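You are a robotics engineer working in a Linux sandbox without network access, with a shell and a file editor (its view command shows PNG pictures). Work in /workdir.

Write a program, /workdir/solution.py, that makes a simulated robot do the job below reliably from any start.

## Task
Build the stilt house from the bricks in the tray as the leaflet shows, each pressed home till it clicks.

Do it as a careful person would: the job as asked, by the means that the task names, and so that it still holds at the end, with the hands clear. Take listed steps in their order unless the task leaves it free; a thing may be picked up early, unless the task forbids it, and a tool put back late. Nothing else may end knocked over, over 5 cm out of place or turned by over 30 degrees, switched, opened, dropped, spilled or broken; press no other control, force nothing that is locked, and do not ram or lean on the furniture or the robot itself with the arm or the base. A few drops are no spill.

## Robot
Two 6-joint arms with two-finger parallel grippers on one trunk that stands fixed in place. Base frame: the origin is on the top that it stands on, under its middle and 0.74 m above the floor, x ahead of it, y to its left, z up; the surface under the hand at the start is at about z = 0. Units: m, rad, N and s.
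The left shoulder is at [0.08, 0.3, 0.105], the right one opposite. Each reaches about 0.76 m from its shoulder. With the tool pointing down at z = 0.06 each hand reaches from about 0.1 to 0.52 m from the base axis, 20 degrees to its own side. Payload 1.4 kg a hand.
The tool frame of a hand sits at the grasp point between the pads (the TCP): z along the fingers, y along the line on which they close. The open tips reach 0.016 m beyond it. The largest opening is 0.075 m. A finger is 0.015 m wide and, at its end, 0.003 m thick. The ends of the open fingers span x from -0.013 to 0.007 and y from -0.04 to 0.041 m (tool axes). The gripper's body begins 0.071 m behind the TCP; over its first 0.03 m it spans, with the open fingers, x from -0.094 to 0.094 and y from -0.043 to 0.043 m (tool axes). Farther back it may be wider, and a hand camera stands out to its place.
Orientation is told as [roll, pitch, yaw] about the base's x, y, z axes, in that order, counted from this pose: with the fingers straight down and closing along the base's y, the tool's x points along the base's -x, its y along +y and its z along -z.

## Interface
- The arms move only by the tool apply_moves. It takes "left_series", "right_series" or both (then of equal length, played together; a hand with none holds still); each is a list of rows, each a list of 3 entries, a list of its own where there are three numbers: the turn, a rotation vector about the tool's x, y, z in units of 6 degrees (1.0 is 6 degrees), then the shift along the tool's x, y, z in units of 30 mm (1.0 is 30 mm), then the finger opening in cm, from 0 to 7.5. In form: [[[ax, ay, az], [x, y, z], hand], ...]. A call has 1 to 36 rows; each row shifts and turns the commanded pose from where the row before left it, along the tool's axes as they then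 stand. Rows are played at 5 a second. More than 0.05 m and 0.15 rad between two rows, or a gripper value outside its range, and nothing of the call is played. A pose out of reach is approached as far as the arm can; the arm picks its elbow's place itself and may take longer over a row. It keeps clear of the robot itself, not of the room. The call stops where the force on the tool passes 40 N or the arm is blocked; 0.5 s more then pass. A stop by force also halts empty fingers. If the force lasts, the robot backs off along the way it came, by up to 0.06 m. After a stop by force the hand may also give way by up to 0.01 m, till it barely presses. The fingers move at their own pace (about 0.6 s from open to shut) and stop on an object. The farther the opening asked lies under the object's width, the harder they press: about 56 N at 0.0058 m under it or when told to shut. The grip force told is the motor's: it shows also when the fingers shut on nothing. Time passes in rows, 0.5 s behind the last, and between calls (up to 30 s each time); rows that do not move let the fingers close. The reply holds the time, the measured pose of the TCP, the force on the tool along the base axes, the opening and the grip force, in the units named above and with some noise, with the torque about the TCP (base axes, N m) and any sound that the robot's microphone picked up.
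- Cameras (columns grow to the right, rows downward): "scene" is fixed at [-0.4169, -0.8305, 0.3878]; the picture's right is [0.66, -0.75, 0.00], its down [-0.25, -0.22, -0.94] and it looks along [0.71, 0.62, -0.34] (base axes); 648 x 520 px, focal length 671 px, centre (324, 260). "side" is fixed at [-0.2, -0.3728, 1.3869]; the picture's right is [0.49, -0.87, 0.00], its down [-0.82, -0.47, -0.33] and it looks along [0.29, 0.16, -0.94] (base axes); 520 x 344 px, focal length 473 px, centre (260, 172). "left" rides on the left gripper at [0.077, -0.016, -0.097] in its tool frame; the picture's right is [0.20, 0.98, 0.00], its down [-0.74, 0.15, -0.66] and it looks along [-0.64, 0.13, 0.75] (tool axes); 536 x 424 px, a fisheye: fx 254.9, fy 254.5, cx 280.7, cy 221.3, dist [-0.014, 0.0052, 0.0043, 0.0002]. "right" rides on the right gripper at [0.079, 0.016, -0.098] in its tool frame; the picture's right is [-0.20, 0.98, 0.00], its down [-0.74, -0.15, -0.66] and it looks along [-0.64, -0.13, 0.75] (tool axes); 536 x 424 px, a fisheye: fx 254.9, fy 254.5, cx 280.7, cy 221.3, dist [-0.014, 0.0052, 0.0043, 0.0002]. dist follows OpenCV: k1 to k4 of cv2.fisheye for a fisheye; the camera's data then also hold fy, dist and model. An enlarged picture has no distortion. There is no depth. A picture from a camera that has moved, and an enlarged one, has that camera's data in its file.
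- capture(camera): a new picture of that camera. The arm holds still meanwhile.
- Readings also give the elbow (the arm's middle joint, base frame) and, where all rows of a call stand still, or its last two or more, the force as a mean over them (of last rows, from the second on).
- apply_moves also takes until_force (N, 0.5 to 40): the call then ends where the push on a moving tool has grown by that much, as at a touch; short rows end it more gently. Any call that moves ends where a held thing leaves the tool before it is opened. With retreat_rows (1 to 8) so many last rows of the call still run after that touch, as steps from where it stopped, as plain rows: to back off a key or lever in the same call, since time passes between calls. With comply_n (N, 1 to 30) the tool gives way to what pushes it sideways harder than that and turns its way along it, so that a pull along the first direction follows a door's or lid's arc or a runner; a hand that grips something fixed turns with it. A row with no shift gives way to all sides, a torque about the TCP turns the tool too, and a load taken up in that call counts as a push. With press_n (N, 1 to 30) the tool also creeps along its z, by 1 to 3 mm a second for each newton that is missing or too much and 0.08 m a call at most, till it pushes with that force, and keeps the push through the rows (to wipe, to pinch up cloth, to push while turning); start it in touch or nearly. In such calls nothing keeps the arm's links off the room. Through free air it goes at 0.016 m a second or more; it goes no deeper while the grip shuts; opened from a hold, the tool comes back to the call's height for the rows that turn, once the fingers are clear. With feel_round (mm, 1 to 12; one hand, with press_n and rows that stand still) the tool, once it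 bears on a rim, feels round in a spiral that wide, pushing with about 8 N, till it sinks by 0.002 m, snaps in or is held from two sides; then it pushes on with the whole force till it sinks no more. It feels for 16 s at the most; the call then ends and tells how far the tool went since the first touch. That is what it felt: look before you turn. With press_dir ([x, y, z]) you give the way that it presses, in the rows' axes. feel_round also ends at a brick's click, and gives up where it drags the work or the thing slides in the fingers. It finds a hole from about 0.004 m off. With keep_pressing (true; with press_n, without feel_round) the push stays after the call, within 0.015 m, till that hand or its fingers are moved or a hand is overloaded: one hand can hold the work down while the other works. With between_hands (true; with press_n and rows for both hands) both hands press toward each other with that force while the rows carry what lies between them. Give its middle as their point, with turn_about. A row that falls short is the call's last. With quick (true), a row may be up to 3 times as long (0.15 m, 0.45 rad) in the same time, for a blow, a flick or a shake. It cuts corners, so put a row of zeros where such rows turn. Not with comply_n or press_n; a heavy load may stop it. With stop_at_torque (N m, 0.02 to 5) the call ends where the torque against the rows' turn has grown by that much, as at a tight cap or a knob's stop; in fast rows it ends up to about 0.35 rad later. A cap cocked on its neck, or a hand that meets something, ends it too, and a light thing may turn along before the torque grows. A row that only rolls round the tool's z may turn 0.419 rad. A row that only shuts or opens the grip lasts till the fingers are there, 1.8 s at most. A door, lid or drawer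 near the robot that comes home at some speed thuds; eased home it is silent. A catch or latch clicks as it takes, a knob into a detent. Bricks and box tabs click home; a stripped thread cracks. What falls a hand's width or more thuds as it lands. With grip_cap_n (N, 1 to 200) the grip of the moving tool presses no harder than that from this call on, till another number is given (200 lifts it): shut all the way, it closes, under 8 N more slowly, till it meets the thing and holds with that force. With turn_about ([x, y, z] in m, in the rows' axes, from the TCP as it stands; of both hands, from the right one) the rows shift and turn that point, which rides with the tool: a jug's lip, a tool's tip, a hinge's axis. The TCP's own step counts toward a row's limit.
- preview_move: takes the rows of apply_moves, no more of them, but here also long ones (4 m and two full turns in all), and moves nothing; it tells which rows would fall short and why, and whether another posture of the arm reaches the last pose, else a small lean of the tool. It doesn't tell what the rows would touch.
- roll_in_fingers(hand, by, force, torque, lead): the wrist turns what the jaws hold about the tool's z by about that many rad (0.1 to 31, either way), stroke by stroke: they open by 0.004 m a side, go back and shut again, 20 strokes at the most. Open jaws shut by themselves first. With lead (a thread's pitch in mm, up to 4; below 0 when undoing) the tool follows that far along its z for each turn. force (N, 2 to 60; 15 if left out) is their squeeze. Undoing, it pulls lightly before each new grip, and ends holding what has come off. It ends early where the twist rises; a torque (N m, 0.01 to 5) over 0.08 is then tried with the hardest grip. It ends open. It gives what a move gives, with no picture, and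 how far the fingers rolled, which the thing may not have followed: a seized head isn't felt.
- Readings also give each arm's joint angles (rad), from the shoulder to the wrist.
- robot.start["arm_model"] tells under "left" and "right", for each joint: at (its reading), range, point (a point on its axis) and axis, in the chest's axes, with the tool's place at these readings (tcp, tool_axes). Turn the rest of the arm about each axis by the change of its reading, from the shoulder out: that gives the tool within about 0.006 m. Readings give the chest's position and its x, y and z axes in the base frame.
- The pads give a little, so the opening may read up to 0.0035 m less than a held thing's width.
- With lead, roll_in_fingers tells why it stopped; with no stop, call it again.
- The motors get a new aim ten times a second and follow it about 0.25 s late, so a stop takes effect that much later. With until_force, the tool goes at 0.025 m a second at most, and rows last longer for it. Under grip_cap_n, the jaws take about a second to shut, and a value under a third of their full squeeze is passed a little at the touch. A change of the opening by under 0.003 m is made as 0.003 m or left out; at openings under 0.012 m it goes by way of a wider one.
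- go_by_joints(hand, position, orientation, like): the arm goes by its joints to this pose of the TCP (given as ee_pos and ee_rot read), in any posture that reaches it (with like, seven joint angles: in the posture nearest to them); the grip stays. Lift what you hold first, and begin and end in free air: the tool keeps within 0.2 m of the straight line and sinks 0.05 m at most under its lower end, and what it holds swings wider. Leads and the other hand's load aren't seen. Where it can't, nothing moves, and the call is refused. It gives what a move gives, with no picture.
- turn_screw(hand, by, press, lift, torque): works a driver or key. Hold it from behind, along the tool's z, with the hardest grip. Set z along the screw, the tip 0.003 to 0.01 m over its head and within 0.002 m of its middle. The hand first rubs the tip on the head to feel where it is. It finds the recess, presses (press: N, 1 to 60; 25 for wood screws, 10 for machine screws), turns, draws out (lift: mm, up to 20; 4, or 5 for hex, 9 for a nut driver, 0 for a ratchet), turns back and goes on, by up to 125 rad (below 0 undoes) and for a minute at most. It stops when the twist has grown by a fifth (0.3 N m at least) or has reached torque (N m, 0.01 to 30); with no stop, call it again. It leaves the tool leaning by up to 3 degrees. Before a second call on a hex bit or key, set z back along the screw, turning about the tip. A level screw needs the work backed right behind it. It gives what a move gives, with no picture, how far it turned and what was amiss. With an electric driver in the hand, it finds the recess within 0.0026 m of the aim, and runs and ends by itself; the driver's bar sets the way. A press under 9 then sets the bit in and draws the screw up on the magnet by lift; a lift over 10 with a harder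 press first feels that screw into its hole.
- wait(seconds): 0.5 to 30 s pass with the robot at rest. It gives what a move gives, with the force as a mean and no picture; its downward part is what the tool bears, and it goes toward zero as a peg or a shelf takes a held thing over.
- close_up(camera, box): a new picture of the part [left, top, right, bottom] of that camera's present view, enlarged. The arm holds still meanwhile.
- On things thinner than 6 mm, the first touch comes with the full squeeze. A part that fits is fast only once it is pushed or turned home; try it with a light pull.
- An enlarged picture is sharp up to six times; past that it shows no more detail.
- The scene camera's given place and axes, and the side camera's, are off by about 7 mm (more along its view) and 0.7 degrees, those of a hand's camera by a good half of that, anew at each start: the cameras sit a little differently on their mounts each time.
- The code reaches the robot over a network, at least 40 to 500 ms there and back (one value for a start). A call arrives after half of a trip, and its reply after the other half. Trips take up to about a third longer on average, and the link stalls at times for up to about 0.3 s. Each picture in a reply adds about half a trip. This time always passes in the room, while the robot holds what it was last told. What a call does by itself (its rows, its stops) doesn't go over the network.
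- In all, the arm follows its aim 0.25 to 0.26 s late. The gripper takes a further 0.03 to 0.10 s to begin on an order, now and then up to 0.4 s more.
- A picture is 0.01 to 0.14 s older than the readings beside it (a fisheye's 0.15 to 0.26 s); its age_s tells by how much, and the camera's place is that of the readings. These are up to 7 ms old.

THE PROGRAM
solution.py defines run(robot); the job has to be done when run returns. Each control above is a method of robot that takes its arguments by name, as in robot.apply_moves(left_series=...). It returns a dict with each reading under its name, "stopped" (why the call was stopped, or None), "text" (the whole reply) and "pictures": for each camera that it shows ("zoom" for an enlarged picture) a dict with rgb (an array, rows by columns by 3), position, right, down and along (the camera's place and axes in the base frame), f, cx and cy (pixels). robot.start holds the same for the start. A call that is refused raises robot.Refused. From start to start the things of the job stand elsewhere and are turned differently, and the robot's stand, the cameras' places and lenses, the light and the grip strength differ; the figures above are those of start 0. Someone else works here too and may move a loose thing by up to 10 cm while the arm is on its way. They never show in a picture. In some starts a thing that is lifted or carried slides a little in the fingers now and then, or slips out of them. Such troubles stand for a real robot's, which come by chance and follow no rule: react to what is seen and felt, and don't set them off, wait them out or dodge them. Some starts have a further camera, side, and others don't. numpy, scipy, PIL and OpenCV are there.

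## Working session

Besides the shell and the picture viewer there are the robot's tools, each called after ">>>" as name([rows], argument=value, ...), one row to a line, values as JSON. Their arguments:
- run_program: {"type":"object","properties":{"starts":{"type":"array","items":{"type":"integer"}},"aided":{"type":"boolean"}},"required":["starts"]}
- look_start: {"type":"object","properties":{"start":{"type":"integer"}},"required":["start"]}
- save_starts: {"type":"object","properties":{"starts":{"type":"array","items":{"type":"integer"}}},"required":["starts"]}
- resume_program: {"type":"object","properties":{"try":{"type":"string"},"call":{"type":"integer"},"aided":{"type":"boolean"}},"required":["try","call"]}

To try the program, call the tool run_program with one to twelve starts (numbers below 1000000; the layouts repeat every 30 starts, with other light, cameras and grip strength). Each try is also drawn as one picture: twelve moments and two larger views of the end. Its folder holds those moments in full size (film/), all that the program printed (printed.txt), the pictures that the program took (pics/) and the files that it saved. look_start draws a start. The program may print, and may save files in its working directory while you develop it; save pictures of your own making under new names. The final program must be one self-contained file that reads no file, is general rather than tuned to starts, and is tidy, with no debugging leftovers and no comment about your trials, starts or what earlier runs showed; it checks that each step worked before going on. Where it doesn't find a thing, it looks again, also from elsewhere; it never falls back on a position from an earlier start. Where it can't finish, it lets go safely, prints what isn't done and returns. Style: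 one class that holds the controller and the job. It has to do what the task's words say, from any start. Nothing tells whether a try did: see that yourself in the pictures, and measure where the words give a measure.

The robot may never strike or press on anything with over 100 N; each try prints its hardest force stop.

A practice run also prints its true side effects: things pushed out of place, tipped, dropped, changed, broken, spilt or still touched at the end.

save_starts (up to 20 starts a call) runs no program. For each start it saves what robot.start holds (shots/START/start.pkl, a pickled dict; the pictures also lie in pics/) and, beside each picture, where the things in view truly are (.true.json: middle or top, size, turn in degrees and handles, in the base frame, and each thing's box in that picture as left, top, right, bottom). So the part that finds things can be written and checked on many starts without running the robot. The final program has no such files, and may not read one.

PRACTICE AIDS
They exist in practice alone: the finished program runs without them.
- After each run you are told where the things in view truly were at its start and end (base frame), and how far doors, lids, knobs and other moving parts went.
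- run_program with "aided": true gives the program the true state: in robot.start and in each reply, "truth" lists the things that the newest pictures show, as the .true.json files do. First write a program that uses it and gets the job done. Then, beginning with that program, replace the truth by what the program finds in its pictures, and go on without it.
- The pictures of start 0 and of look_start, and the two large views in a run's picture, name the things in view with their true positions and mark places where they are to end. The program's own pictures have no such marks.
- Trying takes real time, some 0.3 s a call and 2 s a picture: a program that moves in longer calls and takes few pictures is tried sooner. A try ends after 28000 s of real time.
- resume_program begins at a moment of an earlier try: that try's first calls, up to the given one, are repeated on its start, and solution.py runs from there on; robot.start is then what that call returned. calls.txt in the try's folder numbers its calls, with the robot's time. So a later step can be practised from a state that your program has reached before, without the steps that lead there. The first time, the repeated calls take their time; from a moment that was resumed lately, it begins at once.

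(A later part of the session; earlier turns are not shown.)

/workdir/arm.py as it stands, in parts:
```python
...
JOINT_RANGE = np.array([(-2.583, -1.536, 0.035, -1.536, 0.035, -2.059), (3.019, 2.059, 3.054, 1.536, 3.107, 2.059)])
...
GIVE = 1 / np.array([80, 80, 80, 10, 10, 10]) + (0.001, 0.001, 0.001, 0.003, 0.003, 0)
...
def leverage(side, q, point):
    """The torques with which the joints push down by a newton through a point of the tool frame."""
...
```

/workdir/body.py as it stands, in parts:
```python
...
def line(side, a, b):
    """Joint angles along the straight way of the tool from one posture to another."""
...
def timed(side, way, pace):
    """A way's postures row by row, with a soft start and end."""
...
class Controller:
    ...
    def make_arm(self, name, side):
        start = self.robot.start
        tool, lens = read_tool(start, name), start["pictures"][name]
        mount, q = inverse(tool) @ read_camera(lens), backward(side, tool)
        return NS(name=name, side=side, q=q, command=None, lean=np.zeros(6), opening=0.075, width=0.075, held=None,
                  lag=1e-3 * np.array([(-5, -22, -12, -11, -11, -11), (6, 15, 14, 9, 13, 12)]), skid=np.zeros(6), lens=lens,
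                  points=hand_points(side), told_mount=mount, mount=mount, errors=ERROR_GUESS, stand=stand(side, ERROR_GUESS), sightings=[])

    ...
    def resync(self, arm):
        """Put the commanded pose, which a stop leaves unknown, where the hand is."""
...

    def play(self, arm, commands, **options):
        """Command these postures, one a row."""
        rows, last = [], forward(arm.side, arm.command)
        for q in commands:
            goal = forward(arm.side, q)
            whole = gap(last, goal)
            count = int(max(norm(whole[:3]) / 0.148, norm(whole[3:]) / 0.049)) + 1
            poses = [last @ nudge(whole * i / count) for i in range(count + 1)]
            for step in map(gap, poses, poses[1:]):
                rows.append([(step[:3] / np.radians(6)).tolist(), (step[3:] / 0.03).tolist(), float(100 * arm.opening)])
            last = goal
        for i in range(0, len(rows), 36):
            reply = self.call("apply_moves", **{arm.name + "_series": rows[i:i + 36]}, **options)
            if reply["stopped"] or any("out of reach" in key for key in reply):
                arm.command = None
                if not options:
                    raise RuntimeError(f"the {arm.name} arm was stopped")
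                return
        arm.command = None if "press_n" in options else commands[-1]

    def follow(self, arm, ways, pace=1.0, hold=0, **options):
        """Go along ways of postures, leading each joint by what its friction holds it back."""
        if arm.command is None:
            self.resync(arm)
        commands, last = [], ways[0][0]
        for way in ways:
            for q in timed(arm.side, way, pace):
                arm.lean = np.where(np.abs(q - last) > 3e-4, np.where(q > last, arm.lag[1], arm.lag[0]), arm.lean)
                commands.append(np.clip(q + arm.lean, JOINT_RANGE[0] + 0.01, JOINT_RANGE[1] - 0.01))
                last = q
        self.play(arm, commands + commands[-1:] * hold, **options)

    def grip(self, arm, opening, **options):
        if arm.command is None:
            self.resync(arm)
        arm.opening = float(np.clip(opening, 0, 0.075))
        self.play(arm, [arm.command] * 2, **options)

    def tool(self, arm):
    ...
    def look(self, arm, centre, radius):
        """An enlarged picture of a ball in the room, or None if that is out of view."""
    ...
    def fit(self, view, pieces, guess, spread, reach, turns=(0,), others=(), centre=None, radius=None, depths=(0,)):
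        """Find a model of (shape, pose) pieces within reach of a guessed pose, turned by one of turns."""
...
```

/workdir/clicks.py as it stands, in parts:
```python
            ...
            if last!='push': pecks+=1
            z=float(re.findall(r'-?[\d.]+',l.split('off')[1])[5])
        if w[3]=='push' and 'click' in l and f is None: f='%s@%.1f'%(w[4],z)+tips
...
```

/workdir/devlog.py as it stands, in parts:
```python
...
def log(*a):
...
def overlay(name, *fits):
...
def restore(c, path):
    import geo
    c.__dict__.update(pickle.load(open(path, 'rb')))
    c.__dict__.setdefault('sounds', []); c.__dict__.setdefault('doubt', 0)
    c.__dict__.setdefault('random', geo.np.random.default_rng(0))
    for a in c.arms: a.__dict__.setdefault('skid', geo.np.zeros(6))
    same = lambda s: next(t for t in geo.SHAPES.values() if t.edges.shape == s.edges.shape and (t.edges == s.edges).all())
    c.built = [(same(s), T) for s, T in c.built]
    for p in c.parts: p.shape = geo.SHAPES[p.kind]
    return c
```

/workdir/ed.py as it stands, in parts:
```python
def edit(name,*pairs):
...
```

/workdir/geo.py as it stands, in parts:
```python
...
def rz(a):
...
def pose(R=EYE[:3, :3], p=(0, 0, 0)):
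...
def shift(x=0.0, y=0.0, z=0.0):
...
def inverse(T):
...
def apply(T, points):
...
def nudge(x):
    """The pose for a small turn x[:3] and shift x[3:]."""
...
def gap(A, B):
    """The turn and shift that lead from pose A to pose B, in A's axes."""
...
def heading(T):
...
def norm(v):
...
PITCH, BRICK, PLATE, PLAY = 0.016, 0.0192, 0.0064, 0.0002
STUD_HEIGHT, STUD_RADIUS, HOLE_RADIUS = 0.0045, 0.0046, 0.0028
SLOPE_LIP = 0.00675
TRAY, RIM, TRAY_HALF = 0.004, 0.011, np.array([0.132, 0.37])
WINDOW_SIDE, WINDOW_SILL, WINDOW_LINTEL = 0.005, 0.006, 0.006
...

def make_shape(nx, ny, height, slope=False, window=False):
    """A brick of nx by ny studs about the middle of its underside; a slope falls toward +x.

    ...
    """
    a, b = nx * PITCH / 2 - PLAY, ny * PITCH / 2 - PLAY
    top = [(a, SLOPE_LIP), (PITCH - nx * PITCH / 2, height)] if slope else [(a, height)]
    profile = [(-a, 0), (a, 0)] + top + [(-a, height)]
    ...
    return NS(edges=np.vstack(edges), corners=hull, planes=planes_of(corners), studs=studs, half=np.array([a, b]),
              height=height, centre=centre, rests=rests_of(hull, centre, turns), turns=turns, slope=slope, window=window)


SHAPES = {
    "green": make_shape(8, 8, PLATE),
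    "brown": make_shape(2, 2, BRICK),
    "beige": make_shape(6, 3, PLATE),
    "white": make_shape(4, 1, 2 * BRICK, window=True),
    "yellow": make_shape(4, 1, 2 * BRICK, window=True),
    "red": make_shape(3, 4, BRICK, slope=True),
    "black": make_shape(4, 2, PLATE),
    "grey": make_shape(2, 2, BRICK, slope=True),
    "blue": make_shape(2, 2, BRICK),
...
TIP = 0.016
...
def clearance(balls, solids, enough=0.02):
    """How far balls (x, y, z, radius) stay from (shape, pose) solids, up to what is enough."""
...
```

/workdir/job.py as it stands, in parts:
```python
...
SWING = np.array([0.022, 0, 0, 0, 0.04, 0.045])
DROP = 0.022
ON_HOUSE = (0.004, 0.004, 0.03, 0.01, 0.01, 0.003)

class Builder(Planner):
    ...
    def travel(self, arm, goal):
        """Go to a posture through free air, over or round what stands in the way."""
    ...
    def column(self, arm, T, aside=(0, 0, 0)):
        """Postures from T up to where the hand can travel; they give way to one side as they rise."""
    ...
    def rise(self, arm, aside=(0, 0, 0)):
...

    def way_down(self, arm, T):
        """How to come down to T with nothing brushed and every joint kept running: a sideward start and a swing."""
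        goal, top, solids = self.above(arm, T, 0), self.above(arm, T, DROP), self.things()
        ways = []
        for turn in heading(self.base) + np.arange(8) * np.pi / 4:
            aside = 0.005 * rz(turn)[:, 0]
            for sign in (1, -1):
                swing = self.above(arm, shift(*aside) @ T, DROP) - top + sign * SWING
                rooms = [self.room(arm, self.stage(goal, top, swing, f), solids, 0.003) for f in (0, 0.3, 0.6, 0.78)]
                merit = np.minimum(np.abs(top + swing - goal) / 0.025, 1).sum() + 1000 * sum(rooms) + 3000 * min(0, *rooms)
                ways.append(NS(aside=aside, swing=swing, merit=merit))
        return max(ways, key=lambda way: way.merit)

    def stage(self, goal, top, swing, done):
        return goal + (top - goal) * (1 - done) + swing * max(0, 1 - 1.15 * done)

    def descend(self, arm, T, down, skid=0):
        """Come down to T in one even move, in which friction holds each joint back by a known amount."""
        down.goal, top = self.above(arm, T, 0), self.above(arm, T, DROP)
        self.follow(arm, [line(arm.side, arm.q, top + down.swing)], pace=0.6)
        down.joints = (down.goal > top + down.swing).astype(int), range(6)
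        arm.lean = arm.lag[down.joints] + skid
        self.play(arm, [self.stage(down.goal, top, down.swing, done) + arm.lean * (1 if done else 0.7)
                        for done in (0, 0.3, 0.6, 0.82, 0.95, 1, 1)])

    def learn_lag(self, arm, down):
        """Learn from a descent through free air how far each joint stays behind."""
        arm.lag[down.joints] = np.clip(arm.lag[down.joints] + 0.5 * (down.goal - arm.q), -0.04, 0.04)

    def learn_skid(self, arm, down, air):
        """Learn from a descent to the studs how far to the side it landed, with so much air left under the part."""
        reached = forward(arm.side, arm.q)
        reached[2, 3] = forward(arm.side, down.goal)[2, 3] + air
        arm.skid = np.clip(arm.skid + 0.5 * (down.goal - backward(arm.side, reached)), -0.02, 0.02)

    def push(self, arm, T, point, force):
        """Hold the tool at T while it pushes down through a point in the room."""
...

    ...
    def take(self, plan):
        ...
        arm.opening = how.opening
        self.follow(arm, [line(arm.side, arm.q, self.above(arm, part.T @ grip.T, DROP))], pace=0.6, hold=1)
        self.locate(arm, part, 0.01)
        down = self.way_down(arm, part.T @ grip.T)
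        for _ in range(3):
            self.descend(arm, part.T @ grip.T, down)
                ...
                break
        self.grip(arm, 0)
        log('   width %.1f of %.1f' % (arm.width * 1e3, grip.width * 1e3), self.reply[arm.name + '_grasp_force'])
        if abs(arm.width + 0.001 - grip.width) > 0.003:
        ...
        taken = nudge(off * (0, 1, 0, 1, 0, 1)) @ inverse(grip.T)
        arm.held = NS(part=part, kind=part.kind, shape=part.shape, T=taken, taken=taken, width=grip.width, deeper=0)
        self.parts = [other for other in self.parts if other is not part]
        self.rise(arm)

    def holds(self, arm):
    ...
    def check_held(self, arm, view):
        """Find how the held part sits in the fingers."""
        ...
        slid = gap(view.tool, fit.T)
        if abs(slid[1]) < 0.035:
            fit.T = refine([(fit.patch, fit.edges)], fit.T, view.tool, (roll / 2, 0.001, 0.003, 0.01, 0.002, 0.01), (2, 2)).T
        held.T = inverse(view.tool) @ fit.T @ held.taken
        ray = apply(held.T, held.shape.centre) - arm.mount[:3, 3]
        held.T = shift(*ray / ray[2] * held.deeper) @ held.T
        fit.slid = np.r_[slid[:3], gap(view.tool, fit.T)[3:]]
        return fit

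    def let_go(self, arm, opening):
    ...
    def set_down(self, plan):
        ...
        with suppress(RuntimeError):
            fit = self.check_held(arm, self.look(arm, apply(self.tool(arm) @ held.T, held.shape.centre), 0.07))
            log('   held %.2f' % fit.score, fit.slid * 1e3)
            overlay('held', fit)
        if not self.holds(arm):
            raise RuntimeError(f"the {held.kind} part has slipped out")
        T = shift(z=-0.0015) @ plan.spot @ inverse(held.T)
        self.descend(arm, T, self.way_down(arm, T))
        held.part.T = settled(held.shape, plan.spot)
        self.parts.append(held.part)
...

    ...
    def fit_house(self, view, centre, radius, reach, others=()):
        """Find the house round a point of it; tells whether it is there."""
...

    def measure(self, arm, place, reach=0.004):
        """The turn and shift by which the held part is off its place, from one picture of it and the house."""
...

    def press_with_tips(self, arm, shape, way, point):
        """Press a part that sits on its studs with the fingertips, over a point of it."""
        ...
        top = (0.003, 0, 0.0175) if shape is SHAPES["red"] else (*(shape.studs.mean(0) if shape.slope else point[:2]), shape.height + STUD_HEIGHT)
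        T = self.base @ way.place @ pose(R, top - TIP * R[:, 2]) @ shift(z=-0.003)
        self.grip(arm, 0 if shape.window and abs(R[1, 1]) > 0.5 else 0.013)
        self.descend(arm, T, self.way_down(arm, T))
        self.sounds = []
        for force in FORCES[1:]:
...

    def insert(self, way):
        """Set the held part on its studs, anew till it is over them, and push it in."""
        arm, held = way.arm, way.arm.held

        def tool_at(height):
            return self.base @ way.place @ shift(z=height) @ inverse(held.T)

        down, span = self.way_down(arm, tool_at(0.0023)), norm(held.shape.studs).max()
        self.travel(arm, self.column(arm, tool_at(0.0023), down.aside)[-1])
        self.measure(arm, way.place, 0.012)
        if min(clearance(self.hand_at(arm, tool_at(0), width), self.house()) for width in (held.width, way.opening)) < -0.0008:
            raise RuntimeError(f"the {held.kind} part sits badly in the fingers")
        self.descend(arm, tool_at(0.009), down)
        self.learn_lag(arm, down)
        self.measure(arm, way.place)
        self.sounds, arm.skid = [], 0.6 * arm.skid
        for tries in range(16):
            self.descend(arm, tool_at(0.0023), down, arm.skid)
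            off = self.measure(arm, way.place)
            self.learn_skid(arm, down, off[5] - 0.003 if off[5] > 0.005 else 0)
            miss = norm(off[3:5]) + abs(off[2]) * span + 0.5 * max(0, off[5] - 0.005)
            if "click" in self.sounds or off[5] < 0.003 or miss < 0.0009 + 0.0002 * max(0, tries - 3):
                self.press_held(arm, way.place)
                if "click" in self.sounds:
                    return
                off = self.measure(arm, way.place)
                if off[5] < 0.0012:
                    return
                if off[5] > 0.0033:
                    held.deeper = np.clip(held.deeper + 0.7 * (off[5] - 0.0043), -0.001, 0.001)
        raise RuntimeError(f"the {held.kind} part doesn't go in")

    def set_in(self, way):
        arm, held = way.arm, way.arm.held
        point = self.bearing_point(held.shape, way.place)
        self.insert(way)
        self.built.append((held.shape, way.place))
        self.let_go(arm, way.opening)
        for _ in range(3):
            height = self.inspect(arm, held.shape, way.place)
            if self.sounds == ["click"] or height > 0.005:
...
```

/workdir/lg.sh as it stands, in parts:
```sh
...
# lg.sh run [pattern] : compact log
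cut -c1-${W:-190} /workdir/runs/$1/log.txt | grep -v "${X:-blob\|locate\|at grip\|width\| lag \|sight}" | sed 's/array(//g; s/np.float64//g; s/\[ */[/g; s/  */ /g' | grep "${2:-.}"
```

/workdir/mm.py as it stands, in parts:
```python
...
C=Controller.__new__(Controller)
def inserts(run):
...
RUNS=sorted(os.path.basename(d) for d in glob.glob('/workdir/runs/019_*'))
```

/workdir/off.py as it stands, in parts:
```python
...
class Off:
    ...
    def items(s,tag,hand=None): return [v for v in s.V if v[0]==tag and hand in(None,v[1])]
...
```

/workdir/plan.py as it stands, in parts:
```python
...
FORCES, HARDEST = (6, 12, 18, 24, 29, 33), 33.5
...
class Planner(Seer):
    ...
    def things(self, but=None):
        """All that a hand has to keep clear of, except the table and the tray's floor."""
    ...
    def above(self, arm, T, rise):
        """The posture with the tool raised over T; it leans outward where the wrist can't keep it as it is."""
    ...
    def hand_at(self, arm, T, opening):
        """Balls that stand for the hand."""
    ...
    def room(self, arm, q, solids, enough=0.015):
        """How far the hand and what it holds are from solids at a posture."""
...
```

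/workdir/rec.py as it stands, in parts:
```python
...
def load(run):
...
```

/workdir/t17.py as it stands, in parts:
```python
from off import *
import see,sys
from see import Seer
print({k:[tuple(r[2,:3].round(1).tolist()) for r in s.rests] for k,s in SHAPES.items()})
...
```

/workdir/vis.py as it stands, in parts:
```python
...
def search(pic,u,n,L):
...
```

```bash
cd /workdir && cat ed.py && python3 - <<'E'
from ed import edit
edit('body.py',
(("    def follow(self, arm, ways","    def grip("),'''    def follow(self, arm, ways, pace=1.0, hold=0, then=()):
        """Go along ways and then further postures, leading each joint by what its friction holds it back."""
        if arm.command is None:
            self.resync(arm)
        commands, last = [], ways[0][0]
        for q in [q for way in ways for q in timed(arm.side, way, pace)] + list(then):
            arm.lean = np.where(np.abs(q - last) > 3e-4, np.where(q > last, arm.lag[1], arm.lag[0]), arm.lean)
            commands.append(np.clip(q + arm.lean, JOINT_RANGE[0] + 0.01, JOINT_RANGE[1] - 0.01))
            last = q
        self.play(arm, commands + commands[-1:] * hold)

    def learn_lag(self, arm):
        """Learn from the end of a move through free air how far each joint stays behind."""
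        joints = (arm.lean > arm.lag.mean(0)).astype(int), range(6)
        arm.lag[joints] = np.clip(arm.lag[joints] + 0.6 * (arm.command - arm.q - arm.lag[joints]), -0.04, 0.04)

'''),
("    def grip(self, arm, opening, **options):","    def grip(self, arm, opening):"),
("[arm.command] * 2, **options)","[arm.command] * 2)"),
("    def play(self, arm, commands, **options):","    def play(self, arm, commands):"),
("rows[i:i + 36]}, **options)","rows[i:i + 36]})"),
('''                if not options:
                    raise RuntimeError(f"the {arm.name} arm was stopped")
                return
        arm.command = None if "press_n" in options else commands[-1]''','''                raise RuntimeError(f"the {arm.name} arm was stopped")
        arm.command = commands[-1]'''),
(" skid=np.zeros(6),",""),
)
edit('job.py',
("DROP = 0.022","DROP = 0.018"),
(("    def way_down(self","    def push("),'''    def way_down(self, arm, T):
        """How to come down to T with nothing brushed and every joint kept running: a sideward start and a swing."""
        goal, solids, ways = self.above(arm, T, 0), self.things(), []
        upward = np.clip((self.above(arm, T, DROP) - goal) / 0.01, -1, 1)
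        for turn in heading(self.base) + np.arange(8) * np.pi / 4:
            aside = 0.005 * rz(turn)[:, 0]
            for sign in (1, -1):
                run = self.above(arm, shift(*aside) @ T, DROP) + sign * SWING - goal
                rooms = [self.room(arm, goal + part * run, solids, 0.004) for part in (1, 0.7, 0.4, 0.2)]
                running = np.minimum(np.abs(run) / 0.025, 1) + 1.5 * np.minimum(0, np.sign(run) * upward)
                ways.append(NS(aside=aside, run=run, merit=running.sum() + 1000 * sum(rooms) + 3000 * min(0, *rooms)))
        return max(ways, key=lambda way: way.merit)

    def descend(self, arm, T, down, deeper=0):
        """Come down to T, and straight on, in one even move in which friction holds each joint back by a known amount."""
        goal, lifted = self.above(arm, T, 0), self.above(arm, self.tool(arm), 0.004)
        if self.tool(arm)[2, 3] > T[2, 3]:
            lifted = arm.q
        back = np.vstack([line(arm.side, arm.q, lifted), line(arm.side, lifted, goal + down.run)])
        rest = np.linspace(goal, self.above(arm, T, -deeper), 3 + int(deeper / 0.008))[1:]
        self.follow(arm, [back], 0.6, 1, [goal + part * down.run for part in (0.95, 0.62, 0.3, 0.06)] + list(rest))

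    def rehearse(self, arm, T, down):
        """Come down to a pose in free air till the arm's friction is known well enough to hit it."""
        for _ in range(3):
            self.descend(arm, T, down)
            off = gap(T, self.tool(arm))
            log('   rehearse', off * 1e3)
            if norm(off[3:]) < 0.009:
                self.learn_lag(arm)
            if norm(off[3:]) < 0.002 and norm(off[:3]) < 0.015:
                return

'''),
(("        down = self.way_down(arm, part.T @ grip.T)\n","        self.grip(arm, 0)\n"),'''        T = part.T @ grip.T
        clear = apply(part.T, part.shape.corners)[:, 2].max() + 0.003 - apply(T, (0, 0, TIP))[2]
        over, deeper = shift(z=clear) @ T, clear
        down = self.way_down(arm, over)
        self.rehearse(arm, over, down)
        for _ in range(3):
            self.descend(arm, over, down, deeper)
            off = gap(self.tool(arm), T)
            log('   at grip', off * 1e3)
            if abs(off[5]) < 0.0014 and abs(off[3]) < 0.0025:
                break
            if abs(off[5]) > 0.006:
                raise RuntimeError(f"the fingers don't get down to the {part.kind} part")
            deeper += 0.7 * off[5]
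'''),
("self.above(arm, part.T @ grip.T, DROP))], pace=0.6, hold=1)","self.above(arm, part.T @ grip.T, 0.025))], pace=0.6, hold=1)"),
('''        if abs(slid[1]) < 0.035:
''','''        if abs(slid[1]) * np.ptp(apply(held.taken, held.shape.corners)[:, 0]) < 0.002:
'''),
('''        ray = apply(held.T, held.shape.centre) - arm.mount[:3, 3]
        held.T = shift(*ray / ray[2] * held.deeper) @ held.T
        fit.slid = np.r_[slid[:3], gap(view.tool, fit.T)[3:]]
        return fit
''','''        held.ray = apply(held.T, held.shape.centre) - arm.mount[:3, 3]
        held.T = shift(*held.ray * held.farther) @ held.T
        log('   held %.2f' % fit.score, np.r_[slid[:3], gap(view.tool, fit.T)[3:]] * 1e3)
        overlay('held', fit)
'''),
("deeper=0)\n        self.parts = [other","farther=0)\n        self.parts = [other"),
('''            fit = self.check_held(arm, self.look(arm, apply(self.tool(arm) @ held.T, held.shape.centre), 0.07))
            log('   held %.2f' % fit.score, fit.slid * 1e3)
            overlay('held', fit)
''','''            self.check_held(arm, self.look(arm, apply(self.tool(arm) @ held.T, held.shape.centre), 0.07))
'''),
('''        T = shift(z=-0.0015) @ plan.spot @ inverse(held.T)
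        self.descend(arm, T, self.way_down(arm, T))
''','''        T = shift(z=0.003) @ plan.spot @ inverse(held.T)
        self.descend(arm, T, self.way_down(arm, T), 0.005)
'''),
(("    def measure(self","    def press_with_tips("),'''    def measure(self, arm, place, reach=0.004, anew=False):
        """The turn and shift by which the held part is off its place; anew also finds how it sits in the fingers."""
        held = arm.held
        if not self.holds(arm):
            raise RuntimeError(f"the {held.kind} part has slipped out")
        centre = (apply(self.base @ place, (0, 0, 0)) + apply(self.tool(arm) @ held.T, held.shape.centre)) / 2
        radius = max(0.06, norm(held.shape.half) + 0.025)
        view = self.look(arm, centre, radius + 0.008)
        if anew:
            self.check_held(arm, view)
        house = self.fit_house(view, centre, radius, reach, [(held.shape, view.tool @ held.T)])
        overlay('measure', house)
        if house.score <= 0.27:
            raise RuntimeError("the house isn't where it was")
        off = gap(self.base @ place, view.tool @ held.T)
        log('   measure %.2f' % house.score, 'off', off * 1e3, 'level %.1f' % (self.level(held.shape, place, off) * 1e3), 'F%.0f' % self.reply[arm.name + '_ft_force'][2], 'house', house.moved)
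        return off

    def studs_under(self, shape, place):
        """The feet of the studs that a part at its place sits on, in its frame."""
        studs = np.vstack([apply(inverse(place) @ T, np.c_[s.studs, np.full(len(s.studs), s.height)]) for s, T in self.built])
        return studs[(np.abs(studs) < (*shape.half, 0.001)).all(1)]

    def level(self, shape, place, off):
        """How high a part that is off its place by so much is over the tops of its studs."""
        return apply(nudge(off), self.studs_under(shape, place))[:, 2].min() - STUD_HEIGHT

    def press_held(self, arm, place):
        """Push the held part with growing force for as long as it sinks over its studs; tells whether it is home."""
        base, held = self.base, arm.held
        T, seat = base @ place @ shift(z=0.001) @ inverse(held.T), apply(base @ place, self.studs_under(held.shape, place).mean(0))
        for force in FORCES:
            felt = self.push(arm, T, seat, force)
            if "click" in self.sounds:
                break
            level = self.level(held.shape, place, self.measure(arm, place))
            if felt > HARDEST or force > FORCES[0] and level > -0.0008:
                break
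        self.push(arm, T, seat, 0)
        self.base = base
        return "click" in self.sounds or level < -0.003 and self.measure(arm, place, anew=True)[5] < 0.002

'''),
('''        T = self.base @ way.place @ pose(R, top - TIP * R[:, 2]) @ shift(z=-0.003)
        self.grip(arm, 0 if shape.window and abs(R[1, 1]) > 0.5 else 0.013)
        self.descend(arm, T, self.way_down(arm, T))
''','''        T = self.base @ way.place @ pose(R, top - TIP * R[:, 2])
        self.grip(arm, 0 if shape.window and abs(R[1, 1]) > 0.5 else 0.013)
        self.descend(arm, shift(z=0.004) @ T, self.way_down(arm, shift(z=0.004) @ T), 0.004)
'''),
(("    def insert(self","        self.insert(way)\n"),'''    def insert(self, way):
        """Set the held part on its studs, anew till it is over them, and push it in.

        Each landing shows how the aim has to be mended; one that rests on the studs also shows
        how far the part is from the camera, which a picture tells least well.
        """
        arm, held, place = way.arm, way.arm.held, way.place

        def tool_at(height, aim=np.zeros(6)):
            return self.base @ place @ shift(z=height) @ nudge(aim) @ inverse(held.T)

        down, span = self.way_down(arm, tool_at(0.005)), norm(held.shape.studs).max()
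        self.travel(arm, self.column(arm, tool_at(0.005), down.aside)[-1])
        self.measure(arm, place, 0.012, anew=True)
        if min(clearance(self.hand_at(arm, tool_at(0), width), self.house()) for width in (held.width, way.opening)) < -0.0008:
            raise RuntimeError(f"the {held.kind} part sits badly in the fingers")
        self.rehearse(arm, tool_at(0.009), down)
        self.measure(arm, place)
        self.sounds, aim, doubt, weight = [], np.zeros(6), 0.001, 4
        soft = leverage(arm.side, arm.q, (0, 0, TIP)) ** 2 @ GIVE
        for tries in range(24):
            self.descend(arm, tool_at(0.005, aim), down, 0.0006 + weight * soft)
            landed = gap(self.base @ place, self.tool(arm) @ held.T)
            off = self.measure(arm, place)
            level, miss = self.level(held.shape, place, off), norm(off[3:5]) + abs(off[2]) * span
            if level < 0.004:
                aim = np.clip(aim - max(0.4, 0.8 - 0.2 * tries) * landed * (0, 0, 1, 1, 1, 0), -MOST_AIM, MOST_AIM)
            weight = np.clip(weight + (1.5 if level > 0.0003 + doubt else -0.5), 4, 7)
            hopeful = "click" in self.sounds or level < -0.0002 - doubt or level < 0.0015 and miss < 0.0004 + doubt
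            if hopeful and self.press_held(arm, place):
                return
            if abs(level) < 0.0014:
                step = -(1 if doubt > 0.0005 else 0.5) * level / (self.tool(arm)[2, :3] @ held.ray)
                held.T, held.farther, doubt = shift(*held.ray * step) @ held.T, held.farther + step, 0.0003
            if hopeful or level > 0.004 or tries % 8 == 7:
                self.rise(arm, down.aside)
                self.measure(arm, place, anew=True)
        raise RuntimeError(f"the {held.kind} part doesn't go in")

    def set_in(self, way):
        arm, held = way.arm, way.arm.held
        point = self.studs_under(held.shape, way.place).mean(0)
'''),
("ON_HOUSE =","MOST_AIM = np.repeat((0.03, 0.006), 3)\nON_HOUSE ="),
)
E
cat > ms.sh <<'E'
#!/bin/bash
# ms.sh run a b : compact measure/push log
python3 - $1 $2 $3 <<'P'
import sys,re,os
for l in open(f'/workdir/runs/{sys.argv[1]}/log.txt'):
    w=l.split()
    if not w or not w[0].isdigit() or not int(sys.argv[2])<=int(w[0])<=int(sys.argv[3]): continue
    l=' '.join(w[3:])
    if re.search(os.environ.get('X','blob|sight|push 0 |^parts|STEP|^width'),l): continue
    G=[[float(x) for x in re.findall(r'-?[\d.]+',g)] for g in re.findall(r'\[([-\d., ]+)\]',l)]
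    f=lambda v,k:' '.join(('%.0f' if i<k else '%.1f')%x for i,x in enumerate(v))
    if w[3]=='measure' and 'level' in l: l='m %s %s L%s %s'%(w[4][1:],f(G[0],3),*l.split('level')[1].split()[:2])+(' | h '+f(G[1],1) if os.environ.get('H') else '')
    elif w[3]=='measure': l='m %s %s off %s | slid %s'%(w[4][1:],w[5][1:],f(G[0],3),f(G[1],1))
    elif w[3]=='push': l='push %s %s F%.0f'%(w[4],w[5] if w[5]!='None' else '',G[0][2])
    elif w[3] in('locate','at','house','held','inspect'): l=' '.join(w[3:5])+' '+f(G[0],3)
    elif w[3]=='rehearse': l='reh '+f(G[0],3)
    print(w[0],l.replace(' None','').replace('array','').replace('np.float64','')[:140])
P
E
cat > t34.py <<'E'
from mm import *
import geo
# shape of the slopes from held pictures with the pitch fixed
for kind,nx,ny in (('grey',2,2),('red',3,4)):
    M=[ins[0] for run in RUNS for ins in inserts(run) if ins[0].kind==kind]; M=M[::max(1,len(M)//6)]
    V=[view(m) for m in M]
    for lip in (5.6,6.0,6.4,6.75,7.2):
        geo.SLOPE_LIP=lip*1e-3; sh=geo.make_shape(nx,ny,BRICK,slope=True); out=[]
        for m,v in zip(M,V):
            a=C.fit(v,[(sh,m.taken)],v.tool,(0.004,0.1,0.01,0.01,0.002,0.01),0.008); b=C.fit(v,[(sh,m.taken)],v.tool,(0.002,0.002,0.003,0.01,0.002,0.01),0.008)
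            out.append(np.r_[a.score*100,gap(v.tool,a.T)[[1,3,5]]*1e3,b.score*100,gap(v.tool,b.T)[[3,5]]*1e3])
        print(kind,lip,np.mean(out,0))
E
python3 t34.py
```

```text
def edit(name,*pairs):
    s=open(name).read()
    for a,b in pairs:
        if isinstance(a,tuple):
            i=s.index(a[0]); j=s.index(a[1],i) if a[1] else len(s); s=s[:i]+b+s[j:]
        else:
            assert s.count(a)==1,(name,a,s.count(a)); s=s.replace(a,b)
    open(name,'w').write(s)
grey 5.6 [46.5 21.2  0.6 -2.  43.3  0.8 -1.8]
grey 6.0 [46.5 24.8  0.6 -2.  44.3  0.5 -1.4]
grey 6.4 [47.9 34.1  0.5 -2.  44.6  0.5 -1.4]
grey 6.75 [51.3 37.2  0.3 -1.8 45.   0.8 -1.7]
grey 7.2 [54.  15.   0.5 -1.6 52.2  0.4 -1.4]
red 5.6 [43.3  4.7  0.1 -1.1 35.9 -0.1 -0.2]
red 6.0 [45.   3.2  0.  -0.9 37.  -0.  -0.4]
red 6.4 [46.4  1.1  0.  -0.7 40.5  0.  -0.5]
red 6.75 [46.8 -0.3  0.  -0.5 43.   0.  -0.4]
red 7.2 [46.1 -1.6 -0.  -0.3 43.9 -0.  -0.3]
```

```bash
cd /workdir && sed -i 's/for lip in (5.6,6.0,6.4,6.75,7.2)/for lip in (7.0,7.4,7.7,8.0,8.4)/' t34.py && python3 t34.py
```

```text
grey 7.0 [53.7 25.5  0.4 -1.7 49.7  0.4 -1.3]
grey 7.4 [52.8  5.5  0.5 -1.5 52.4  0.5 -1.4]
grey 7.7 [49.3 -1.7  0.6 -1.4 48.8  0.6 -1.5]
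grey 8.0 [47.6  4.7  0.8 -1.8 45.9  0.8 -1.7]
grey 8.4 [47.1  2.7  0.8 -1.7 45.6  0.8 -1.7]
red 7.0 [46.5 -1.   0.  -0.4 44.  -0.  -0.3]
red 7.4 [45.5 -1.6 -0.  -0.2 43.1 -0.  -0.2]
red 7.7 [44.3 -1.8 -0.1  0.  41.1 -0.1 -0.1]
red 8.0 [42.7 -2.1 -0.1  0.2 38.8 -0.1 -0.1]
red 8.4 [40.5 -2.2 -0.1  0.3 37.5 -0.1 -0.1]
```

```bash
cd /workdir && python3 - <<'E'
from ed import edit
edit('geo.py',
("SLOPE_LIP = 0.00675\n",""),
("def make_shape(nx, ny, height, slope=False, window=False):","def make_shape(nx, ny, height, slope=0, window=False):"),
("a slope falls toward +x.","a slope falls toward +x, to that height."),
("(a, SLOPE_LIP)","(a, slope)"),
("make_shape(3, 4, BRICK, slope=True)","make_shape(3, 4, BRICK, slope=0.007)"),
("make_shape(2, 2, BRICK, slope=True)","make_shape(2, 2, BRICK, slope=0.0073)"),
("slope=slope, window=window)","slope=slope > 0, window=window)"),
)
edit('devlog.py',
("    for a in c.arms: a.__dict__.setdefault('skid', geo.np.zeros(6))\n",""),
("    same = lambda s: next(t for t in geo.SHAPES.values() if t.edges.shape == s.edges.shape and (t.edges == s.edges).all())\n    c.built = [(same(s), T) for s, T in c.built]",
 "    import see\n    c.built = [(geo.SHAPES[k], T) for k, (s, T) in zip(['green'] + [k for k, _ in see.HOUSE], c.built)]"))
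E
cp devrun.py solution.py; python3 -c "import job"
```

```text
(no output)
```

>>> resume_program(try="019_start111", call=763)

```text
start 111: the program ran to its end; ended at 1153 s after 100 calls; force stops 0; side effects: none; picture: runs/022_start111/film.png
truly, at the start (base frame, m): green base plate middle [0.3, -0.22, 0.009], turned 179.0 degrees; brown two-by-two brick middle [0.439, -0.442, 0.016], turned -80.0 degrees; brown two-by-two brick middle [0.276, -0.475, 0.016], turned 4.0 degrees; brown two-by-two brick middle [0.308, -0.115, 0.016], turned -149.0 degrees; brown two-by-two brick middle [0.438, -0.538, 0.016], turned 33.0 degrees; beige three-by-six building plate middle [0.367, -0.542, 0.009], turned 92.0 degrees; beige three-by-six building plate middle [0.414, 0.039, 0.009], turned 70.0 degrees; white one-by-four window frame middle [0.096, -0.026, 0.021], turned 54.0 degrees; white one-by-four window frame middle [0.402, -0.619, 0.025], turned -165.0 degrees; yellow one-by-four window frame middle [0.32, 0.133, 0.021], turned -21.0 degrees; yellow one-by-four window frame middle [0.291, 0.05, 0.025], turned 53.0 degrees; red three-by-four sloped brick middle [0.348, -0.427, 0.016], turned 23.0 degrees; red three-by-four sloped brick middle [0.393, -0.066, 0.016], turned -133.0 degrees; black two-by-four building plate middle [0.136, -0.598, 0.005], turned 133.0 degrees; grey two-by-two sloped brick middle [0.239, -0.418, 0.016], turned 91.0 degrees; blue two-by-two brick middle [0.295, -0.05, 0.016], turned 120.0 degrees
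truly, at the end (base frame, m): green base plate middle [0.301, -0.219, 0.009], turned 178.0 degrees; brown two-by-two brick middle [0.332, -0.236, 0.022], turned -2.0 degrees; brown two-by-two brick middle [0.334, -0.172, 0.022], turned 88.0 degrees; brown two-by-two brick middle [0.27, -0.17, 0.022], turned 178.0 degrees; brown two-by-two brick middle [0.268, -0.234, 0.022], turned 88.0 degrees; beige three-by-six building plate middle [0.277, -0.202, 0.035], turned -92.0 degrees; beige three-by-six building plate middle [0.325, -0.204, 0.035], turned 88.0 degrees; white one-by-four window frame middle [0.302, -0.163, 0.057], turned -2.0 degrees; white one-by-four window frame middle [0.301, -0.211, 0.057], turned 178.0 degrees; yellow one-by-four window frame middle [0.342, -0.188, 0.057], turned -92.0 degrees; yellow one-by-four window frame middle [0.262, -0.186, 0.057], turned 88.0 degrees; red three-by-four sloped brick middle [0.326, -0.188, 0.086], turned -2.0 degrees; red three-by-four sloped brick middle [0.278, -0.186, 0.086], turned 178.0 degrees; black two-by-four building plate middle [0.302, -0.187, 0.099], turned -92.0 degrees; grey two-by-two sloped brick middle [0.299, -0.267, 0.022], turned -92.0 degrees; blue two-by-two brick middle [0.347, -0.269, 0.022], turned -2.0 degrees
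The house is built.
```

```bash
cd /workdir && ./ms.sh 022_start111 0 100 | cut -c1-100
```

```text
0 RESUME /workdir/runs/019_start111/state_763.pkl
0 PLAN grey ('grey', 'right', 'direct', ([ 242.77, -419.61]), (3.0), 'lean 27')
4 locate 0.61 -0 -0 -11 -2.4 -0.2 -0.5
6 locate 0.65 -0 -0 -2 0.3 -0.5 0.3
7 reh 1 0 -2 1.6 0.0 1.3
8 reh -0 1 -2 0.2 0.6 0.6
9 at grip -1 -0 -1 -1.3 0.2 -0.1
13 held 0.52 0 10 0 1.5 -0.1 -1.3
13 m .54 -15 0 -12 16.1 -3.5 45.5 L40.9 F1
14 reh -9 8 1 -0.4 0.6 -0.3
15 m .48 -4 -8 0 -0.1 0.1 9.3 L4.7 F2
17 m .49 -3 0 -4 -0.1 -0.8 4.4 L-0.1 F9
18 push 6  F13
19 m .48 -0 -3 -2 0.0 -0.8 4.4 L-0.1 F13
20 push 12  F18
21 m .48 -0 -5 -1 0.0 -0.8 4.5 L-0.1 F18
24 held 0.52 0 9 1 1.5 -0.1 -1.3
24 m .53 6 -1 3 12.1 -1.1 42.9 L38.3 F-2
26 m .48 -2 -0 -10 2.0 -0.4 4.5 L-0.1 F10
28 m .48 -3 -10 -1 0.4 -0.0 3.3 L-1.3 F10
29 push 6  F10
30 m .48 -4 -11 -1 0.5 0.0 2.9 L-1.7 F10
31 push 12  F16
32 m .47 -5 -11 -0 0.6 0.0 0.5 L-4.1 F16
33 push 18  F22
34 m .47 -3 -12 1 0.6 0.1 0.5 L-4.1 F22
35 push 24  F28
36 m .46 -2 -15 3 0.8 0.1 0.4 L-4.2 F28
37 push 29  F31
38 m .45 -2 -16 4 0.9 0.2 0.4 L-4.2 F31
39 push 33  F34
40 m .45 -3 -16 4 0.9 0.2 0.4 L-4.2 F34
42 held 0.54 -0 20 0 1.8 -0.0 -1.8
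42 m .48 4 -6 -1 0.8 -0.1 0.5 L-4.1 F-1
45 inspect 0.59 4 -1 1 0.3 0.0 0.2
48 push 12  F17
49 push 18  F22
50 push 24  F28
51 push 29  F33
52 push 33  F36
55 inspect 0.64 3 -1 2 0.4 -0.1 0.2
58 push 12  F20
59 push 18  F23
60 push 24  F28
61 push 29  F32
62 push 33  F37
65 inspect 0.64 1 -1 1 0.4 -0.1 0.3
68 push 12  F18
69 push 18  F22
70 push 24  F27
71 push 29  F33
72 push 33  F36
74 SET grey [] 0.0002633512775613977
74 PLAN blue ('blue', 'right', 'direct', ([298.93, -49.64]), (2.3), 'lean 0')
77 locate 0.68 0 -0 -0 -0.9 0.2 1.9
79 locate 0.67 0 -0 -2 -0.1 0.9 0.6
80 reh -4 -8 4 -1.0 -0.9 -1.9
81 reh -0 9 4 1.9 -0.7 1.6
82 reh 3 -8 2 -0.6 0.0 1.3
83 at grip 6 7 -1 1.2 -1.1 2.5
84 at grip 2 5 -1 1.1 -1.3 1.0
88 held 0.66 0 -12 -0 -0.6 -0.3 -0.5
88 m .58 -6 -9 -7 13.5 -4.2 45.9 L41.3 F1
89 reh -2 -6 -2 -1.8 -0.2 -0.9
90 m .55 2 -7 5 0.6 0.9 9.6 L5.0 F2
92 m .53 -3 1 -1 0.7 -0.1 2.1 L-2.4 F6
93 push 6  F10
94 m .53 -2 0 -2 0.9 -0.1 1.7 L-2.8 F10
95 push 12 click F15
99 inspect 0.63 -3 1 -0 0.1 -0.1 -0.2
99 SET blue ['click'] -0.0002393792114323539
100 END
```

```bash
cd /workdir && cat > solution.py <<'E'
import sys; sys.path.insert(0,'/workdir')
from job import *; import dev
def run(robot):
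    r=robot.capture(camera='right')
    for t in r['truth']:
        if any(k in t['name'] for k in ('grey','green','brown')): dev.log(t)
    dev.log(r['text'][:600])
E
```

```text
(no output)
```

>>> resume_program(try="022_start111", call=45, aided=true)

```text
start 111: the program ran to its end; ended at 55 s after 1 calls; force stops 0; side effects: none; picture: runs/023_start111/film.png
truly, at the start (base frame, m): green base plate middle [0.3, -0.22, 0.009], turned 179.0 degrees; brown two-by-two brick middle [0.439, -0.442, 0.016], turned -80.0 degrees; brown two-by-two brick middle [0.276, -0.475, 0.016], turned 4.0 degrees; brown two-by-two brick middle [0.308, -0.115, 0.016], turned -149.0 degrees; brown two-by-two brick middle [0.438, -0.538, 0.016], turned 33.0 degrees; beige three-by-six building plate middle [0.367, -0.542, 0.009], turned 92.0 degrees; beige three-by-six building plate middle [0.414, 0.039, 0.009], turned 70.0 degrees; white one-by-four window frame middle [0.096, -0.026, 0.021], turned 54.0 degrees; white one-by-four window frame middle [0.402, -0.619, 0.025], turned -165.0 degrees; yellow one-by-four window frame middle [0.32, 0.133, 0.021], turned -21.0 degrees; yellow one-by-four window frame middle [0.291, 0.05, 0.025], turned 53.0 degrees; red three-by-four sloped brick middle [0.348, -0.427, 0.016], turned 23.0 degrees; red three-by-four sloped brick middle [0.393, -0.066, 0.016], turned -133.0 degrees; black two-by-four building plate middle [0.136, -0.598, 0.005], turned 133.0 degrees; grey two-by-two sloped brick middle [0.239, -0.418, 0.016], turned 91.0 degrees; blue two-by-two brick middle [0.295, -0.05, 0.016], turned 120.0 degrees
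truly, at the end (base frame, m): green base plate middle [0.3, -0.22, 0.009], turned 179.0 degrees; brown two-by-two brick middle [0.439, -0.442, 0.016], turned -80.0 degrees; brown two-by-two brick middle [0.276, -0.475, 0.016], turned 4.0 degrees; brown two-by-two brick middle [0.308, -0.115, 0.016], turned -149.0 degrees; brown two-by-two brick middle [0.438, -0.538, 0.016], turned 33.0 degrees; beige three-by-six building plate middle [0.367, -0.542, 0.009], turned 92.0 degrees; beige three-by-six building plate middle [0.414, 0.039, 0.009], turned 70.0 degrees; white one-by-four window frame middle [0.096, -0.026, 0.021], turned 54.0 degrees; white one-by-four window frame middle [0.402, -0.619, 0.025], turned -165.0 degrees; yellow one-by-four window frame middle [0.32, 0.133, 0.021], turned -21.0 degrees; yellow one-by-four window frame middle [0.291, 0.05, 0.025], turned 53.0 degrees; red three-by-four sloped brick middle [0.348, -0.427, 0.016], turned 23.0 degrees; red three-by-four sloped brick middle [0.393, -0.066, 0.016], turned -133.0 degrees; black two-by-four building plate middle [0.136, -0.598, 0.005], turned 133.0 degrees; grey two-by-two sloped brick middle [0.239, -0.418, 0.016], turned 91.0 degrees; blue two-by-two brick middle [0.295, -0.05, 0.016], turned 120.0 degrees
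```

```bash
cd /workdir && cat runs/023_start111/log.txt | cut -c1-500 | head -3; python3 - <<'E'
import pickle
f=open('/workdir/runs/022_start111/rec.pkl','rb'); pickle.load(f); n=0
while True:
    name,k,r=pickle.load(f); n+=1
    if n in(31,95): print(r['text'][:900]); print({a:b for a,b in r.items() if a not in('text',) and 'left' not in a and 'chest' not in a})
    if n==32: print(r['text'][:700], r.keys())
    if n==95: break
E
```

```text
{'name': 'green base plate', 'centre': [0.3, -0.22, 0.009], 'size': [0.128, 0.128, 0.011], 'yaw': 179.0, 'tilt': 0, 'foot_top_z': [0.004, 0.015]}
{'name': 'brown two-by-two brick', 'centre': [0.439, -0.442, 0.016], 'size': [0.032, 0.032, 0.023], 'yaw': -80.0, 'tilt': 0, 'foot_top_z': [0.004, 0.027]}
{'name': 'brown two-by-two brick', 'centre': [0.276, -0.475, 0.016], 'size': [0.032, 0.032, 0.023], 'yaw': 4.0, 'tilt': 0, 'foot_top_z': [0.004, 0.027]}
clock: 1047.6
left_ee_pos: [0.1704, 0.4459, 0.1555]
left_ee_rot: [0.015, 0.073, 0.974]
left_ft_force: [-0.1, -0.5, -0.4]
left_torque: [0.04, 0.01, -0.03]
left_width: 0.0297
left_grasp_force: 0.0
left_joint angles: [-0.923, -0.101, 0.0, 1.815, 1.501, 1.583, 0.051]
left_elbow: [0.056, 0.2951, 0.3681]
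right_ee_pos: [0.3008, -0.2711, 0.0331]
right_ee_rot: [0.011, -0.482, 1.559]
right_ft_force: [1.2, 0.3, 16.0]
right_torque: [0.09, -0.04, -0.08]
right_width: 0.0308
right_grasp_force: 54.7
right_joint angles: [-0.038, -0.038, 0.0, 2.231, 0.974, 1.091, -1.606]
right_elbow: [0.07, -0.3001, 0.3689]
right joints allow a turn about the tool's z of: [4.014, -0.349]
chest position: [0.0001, -0.0002, 0.105]
chest axes: [[1.0, 0.0, 0.0002], [0.0, 1.0, -0.0001], [-0.0002, 0.0001, 1.0]]
{'stopped': None, 'clock': 1047.6, 'right_ee_pos': [0.3008, -0.2711, 0.0331], 'right_ee_rot': [0.011, -0.482, 1.559], 'right_ft_force': [1.2, 0.3, 16.0], 'right_torque': [0.09, -0.04, -0.08], 'right_width': 0.0308, 'right_grasp_force': 54.7, 'right_joint angles': [-0.038, -0.038, 0.0, 2.231, 0.974, 1.091, -1.606], 'right_elbow': [0.07, -0.3001, 0.3689], "right joints allow a turn about the tool's z of": [4.014, -0.349], 'pictures': {}}
1.81 times; it has an f, cx and cy of its own dict_keys(['stopped', 'text', '1.81 times; it has an f, cx and cy of its own', 'pictures'])
clock: 1145.5
left_ee_pos: [0.1705, 0.4456, 0.1557]
left_ee_rot: [0.016, 0.073, 0.976]
left_ft_force: [0.0, 0.3, 0.3]
left_torque: [0.03, 0.02, 0.01]
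left_width: 0.0297
left_grasp_force: 0.0
left_joint angles: [-0.923, -0.101, 0.0, 1.815, 1.501, 1.581, 0.052]
left_elbow: [0.056, 0.2951, 0.3681]
right_ee_pos: [0.3451, -0.2682, 0.0321]
right_ee_rot: [-0.025, 0.021, -1.569]
right_ft_force: [0.5, -1.8, 14.9]
right_torque: [0.07, 0.07, 0.05]
right_width: 0.0305
right_grasp_force: 54.7
right_joint angles: [-0.054, 0.143, 0.0, 2.053, 0.972, 1.552, 1.515]
right_elbow: [0.1179, -0.3028, 0.3658]
right joints allow a turn about the tool's z of: [0.524, -3.84]
chest position: [0.0001, -0.0002, 0.105]
chest axes: [[1.0, 0.0, 0.0002], [0.0, 1.0, -0.0001], [-0.0002, 0.0001, 1.0]]
heard: click
{'stopped': None, 'clock': 1145.5, 'right_ee_pos': [0.3451, -0.2682, 0.0321], 'right_ee_rot': [-0.025, 0.021, -1.569], 'right_ft_force': [0.5, -1.8, 14.9], 'right_torque': [0.07, 0.07, 0.05], 'right_width': 0.0305, 'right_grasp_force': 54.7, 'right_joint angles': [-0.054, 0.143, 0.0, 2.053, 0.972, 1.552, 1.515], 'right_elbow': [0.1179, -0.3028, 0.3658], "right joints allow a turn about the tool's z of": [0.524, -3.84], 'heard': 'click', 'pictures': {}}
```

```bash
cd /workdir && cat > solution.py <<'E'
import sys; sys.path.insert(0,'/workdir')
from job import *; import dev
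def run(robot):
    def go(name,w,p,n=3):
        r=robot.apply_moves(right_series=[[[x/104.7/n for x in w],[x/30/n for x in p],0.0]]*n)
        dev.log(name,w,p,r.get('heard'),np.array(r['right_ee_pos'])*1e3,np.array(r['right_ee_rot'])*1e3,r['right_ft_force'])
    Z=(0,0,0)
    go('still',Z,Z)
    for d in ((1,1,0),(1,-1,0)):
        for k in (3,-6,6,-3): go('diag',Z,tuple(k*x for x in d))
    for k in (30,-60,30): go('yaw',(0,0,k),Z)
    for d in ((1,1,0),(1,-1,0)):
        for k in (6,-12,6): go('diag',Z,tuple(k*x for x in d))
    go('press',Z,(0,0,12)); go('ease',Z,(0,0,-12))
E
./ms.sh 019_start110 158 170 | cut -c1-70; grep -n "push 0\|push 33" runs/019_start111/log.txt | head -12 | cut -c1-40
```

```text
159 m .56 .48 off -1 2 1 -0.1 -0.4 3.7 | slid -16 0.5 -0.4 -1.4
160 push 6  F9
161 m .56 .48 off -2 3 1 -0.1 -0.3 2.1 | slid -19 0.5 -0.5 -1.4
162 push 12  F16
163 m .54 .48 off -2 4 1 -0.1 0.0 0.1 | slid -18 0.9 -0.3 -1.9
164 push 18  F21
165 m .53 .48 off -2 5 1 -0.1 -0.1 -0.2 | slid -18 0.7 -0.4 -1.7
166 push 24  F27
167 m .54 .48 off 1 6 1 -0.1 0.0 -0.1 | slid -17 0.9 -0.3 -2.0
168 push 29  F31
169 m .54 .46 off 9 11 1 0.0 0.2 -0.2 | slid -14 0.9 -0.3 -2.1
170 push 33 click F34
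55: 153  200  25    push 0 None [1.0, -0
74: 187  243  27    push 0 None [-1.4, -
96: 222  288  29    push 0 None [1.8, 1.
115: 254  330  31    push 0 None [1.3, -
130: 275  351  32    push 33 None [-1.9,
131: 276  353  32    push 0 None [-1.0, 
139: 290  369  33    push 0 None [-0.5, 
158: 319  413  35    push 0 None [1.1, 1
188: 373  490  40    push 0 None [-1.3, 
214: 415  540  42    push 33 None [-1.0,
216: 417  542  43    push 0 None [2.0, -
223: 429  558  43    push 33 None [0.1, 
```

>>> resume_program(try="019_start106", call=1097)

```text
start 106: the program ran to its end; ended at 1592 s after 20 calls; force stops 0; side effects: house is still touched; picture: runs/024_start106/film.png
truly, at the start (base frame, m): green base plate middle [0.326, -0.242, 0.009], turned 14.0 degrees; brown two-by-two brick middle [0.311, -0.552, 0.016], turned -11.0 degrees; brown two-by-two brick middle [0.429, -0.543, 0.016], turned -12.0 degrees; brown two-by-two brick middle [0.434, 0.197, 0.012], turned 171.0 degrees; brown two-by-two brick middle [0.264, -0.57, 0.016], turned 90.0 degrees; beige three-by-six building plate middle [0.367, -0.492, 0.009], turned 92.0 degrees; beige three-by-six building plate middle [0.412, 0.067, 0.009], turned -123.0 degrees; white one-by-four window frame middle [0.237, 0.013, 0.025], turned -150.0 degrees; white one-by-four window frame middle [0.295, -0.446, 0.025], turned -89.0 degrees; yellow one-by-four window frame middle [0.301, 0.081, 0.025], turned 16.0 degrees; yellow one-by-four window frame middle [0.294, -0.01, 0.025], turned -88.0 degrees; red three-by-four sloped brick middle [0.421, -0.368, 0.016], turned -114.0 degrees; red three-by-four sloped brick middle [0.407, -0.068, 0.016], turned 161.0 degrees; black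 two-by-four building plate middle [0.24, -0.507, 0.009], turned 88.0 degrees; grey two-by-two sloped brick middle [0.239, -0.368, 0.016], turned 91.0 degrees; blue two-by-two brick middle [0.358, 0.19, 0.012], turned 16.0 degrees
truly, at the end (base frame, m): green base plate middle [0.333, -0.241, 0.01], turned 17.0 degrees; brown two-by-two brick middle [0.317, -0.296, 0.022], turned -73.0 degrees; brown two-by-two brick middle [0.359, -0.217, 0.023], turned 107.0 degrees; brown two-by-two brick middle [0.298, -0.235, 0.022], turned -73.0 degrees; brown two-by-two brick middle [0.378, -0.278, 0.023], turned 107.0 degrees; beige three-by-six building plate middle [0.361, -0.25, 0.036], turned 107.0 degrees; beige three-by-six building plate middle [0.315, -0.264, 0.035], turned 107.0 degrees; white one-by-four window frame middle [0.349, -0.295, 0.058], turned -163.0 degrees; white one-by-four window frame middle [0.335, -0.249, 0.058], turned 17.0 degrees; yellow one-by-four window frame middle [0.304, -0.284, 0.058], turned -73.0 degrees; yellow one-by-four window frame middle [0.38, -0.26, 0.058], turned 107.0 degrees; red three-by-four sloped brick middle [0.319, -0.279, 0.087], turned -163.0 degrees; red three-by-four sloped brick middle [0.365, -0.265, 0.087], turned 17.0 degrees; black two-by-four building plate middle [0.241, -0.507, 0.009], turned 88.0 degrees; grey two-by-two sloped brick middle [0.24, -0.368, 0.016], turned 91.0 degrees; blue two-by-two brick middle [0.358, 0.19, 0.012], turned 16.0 degrees
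```

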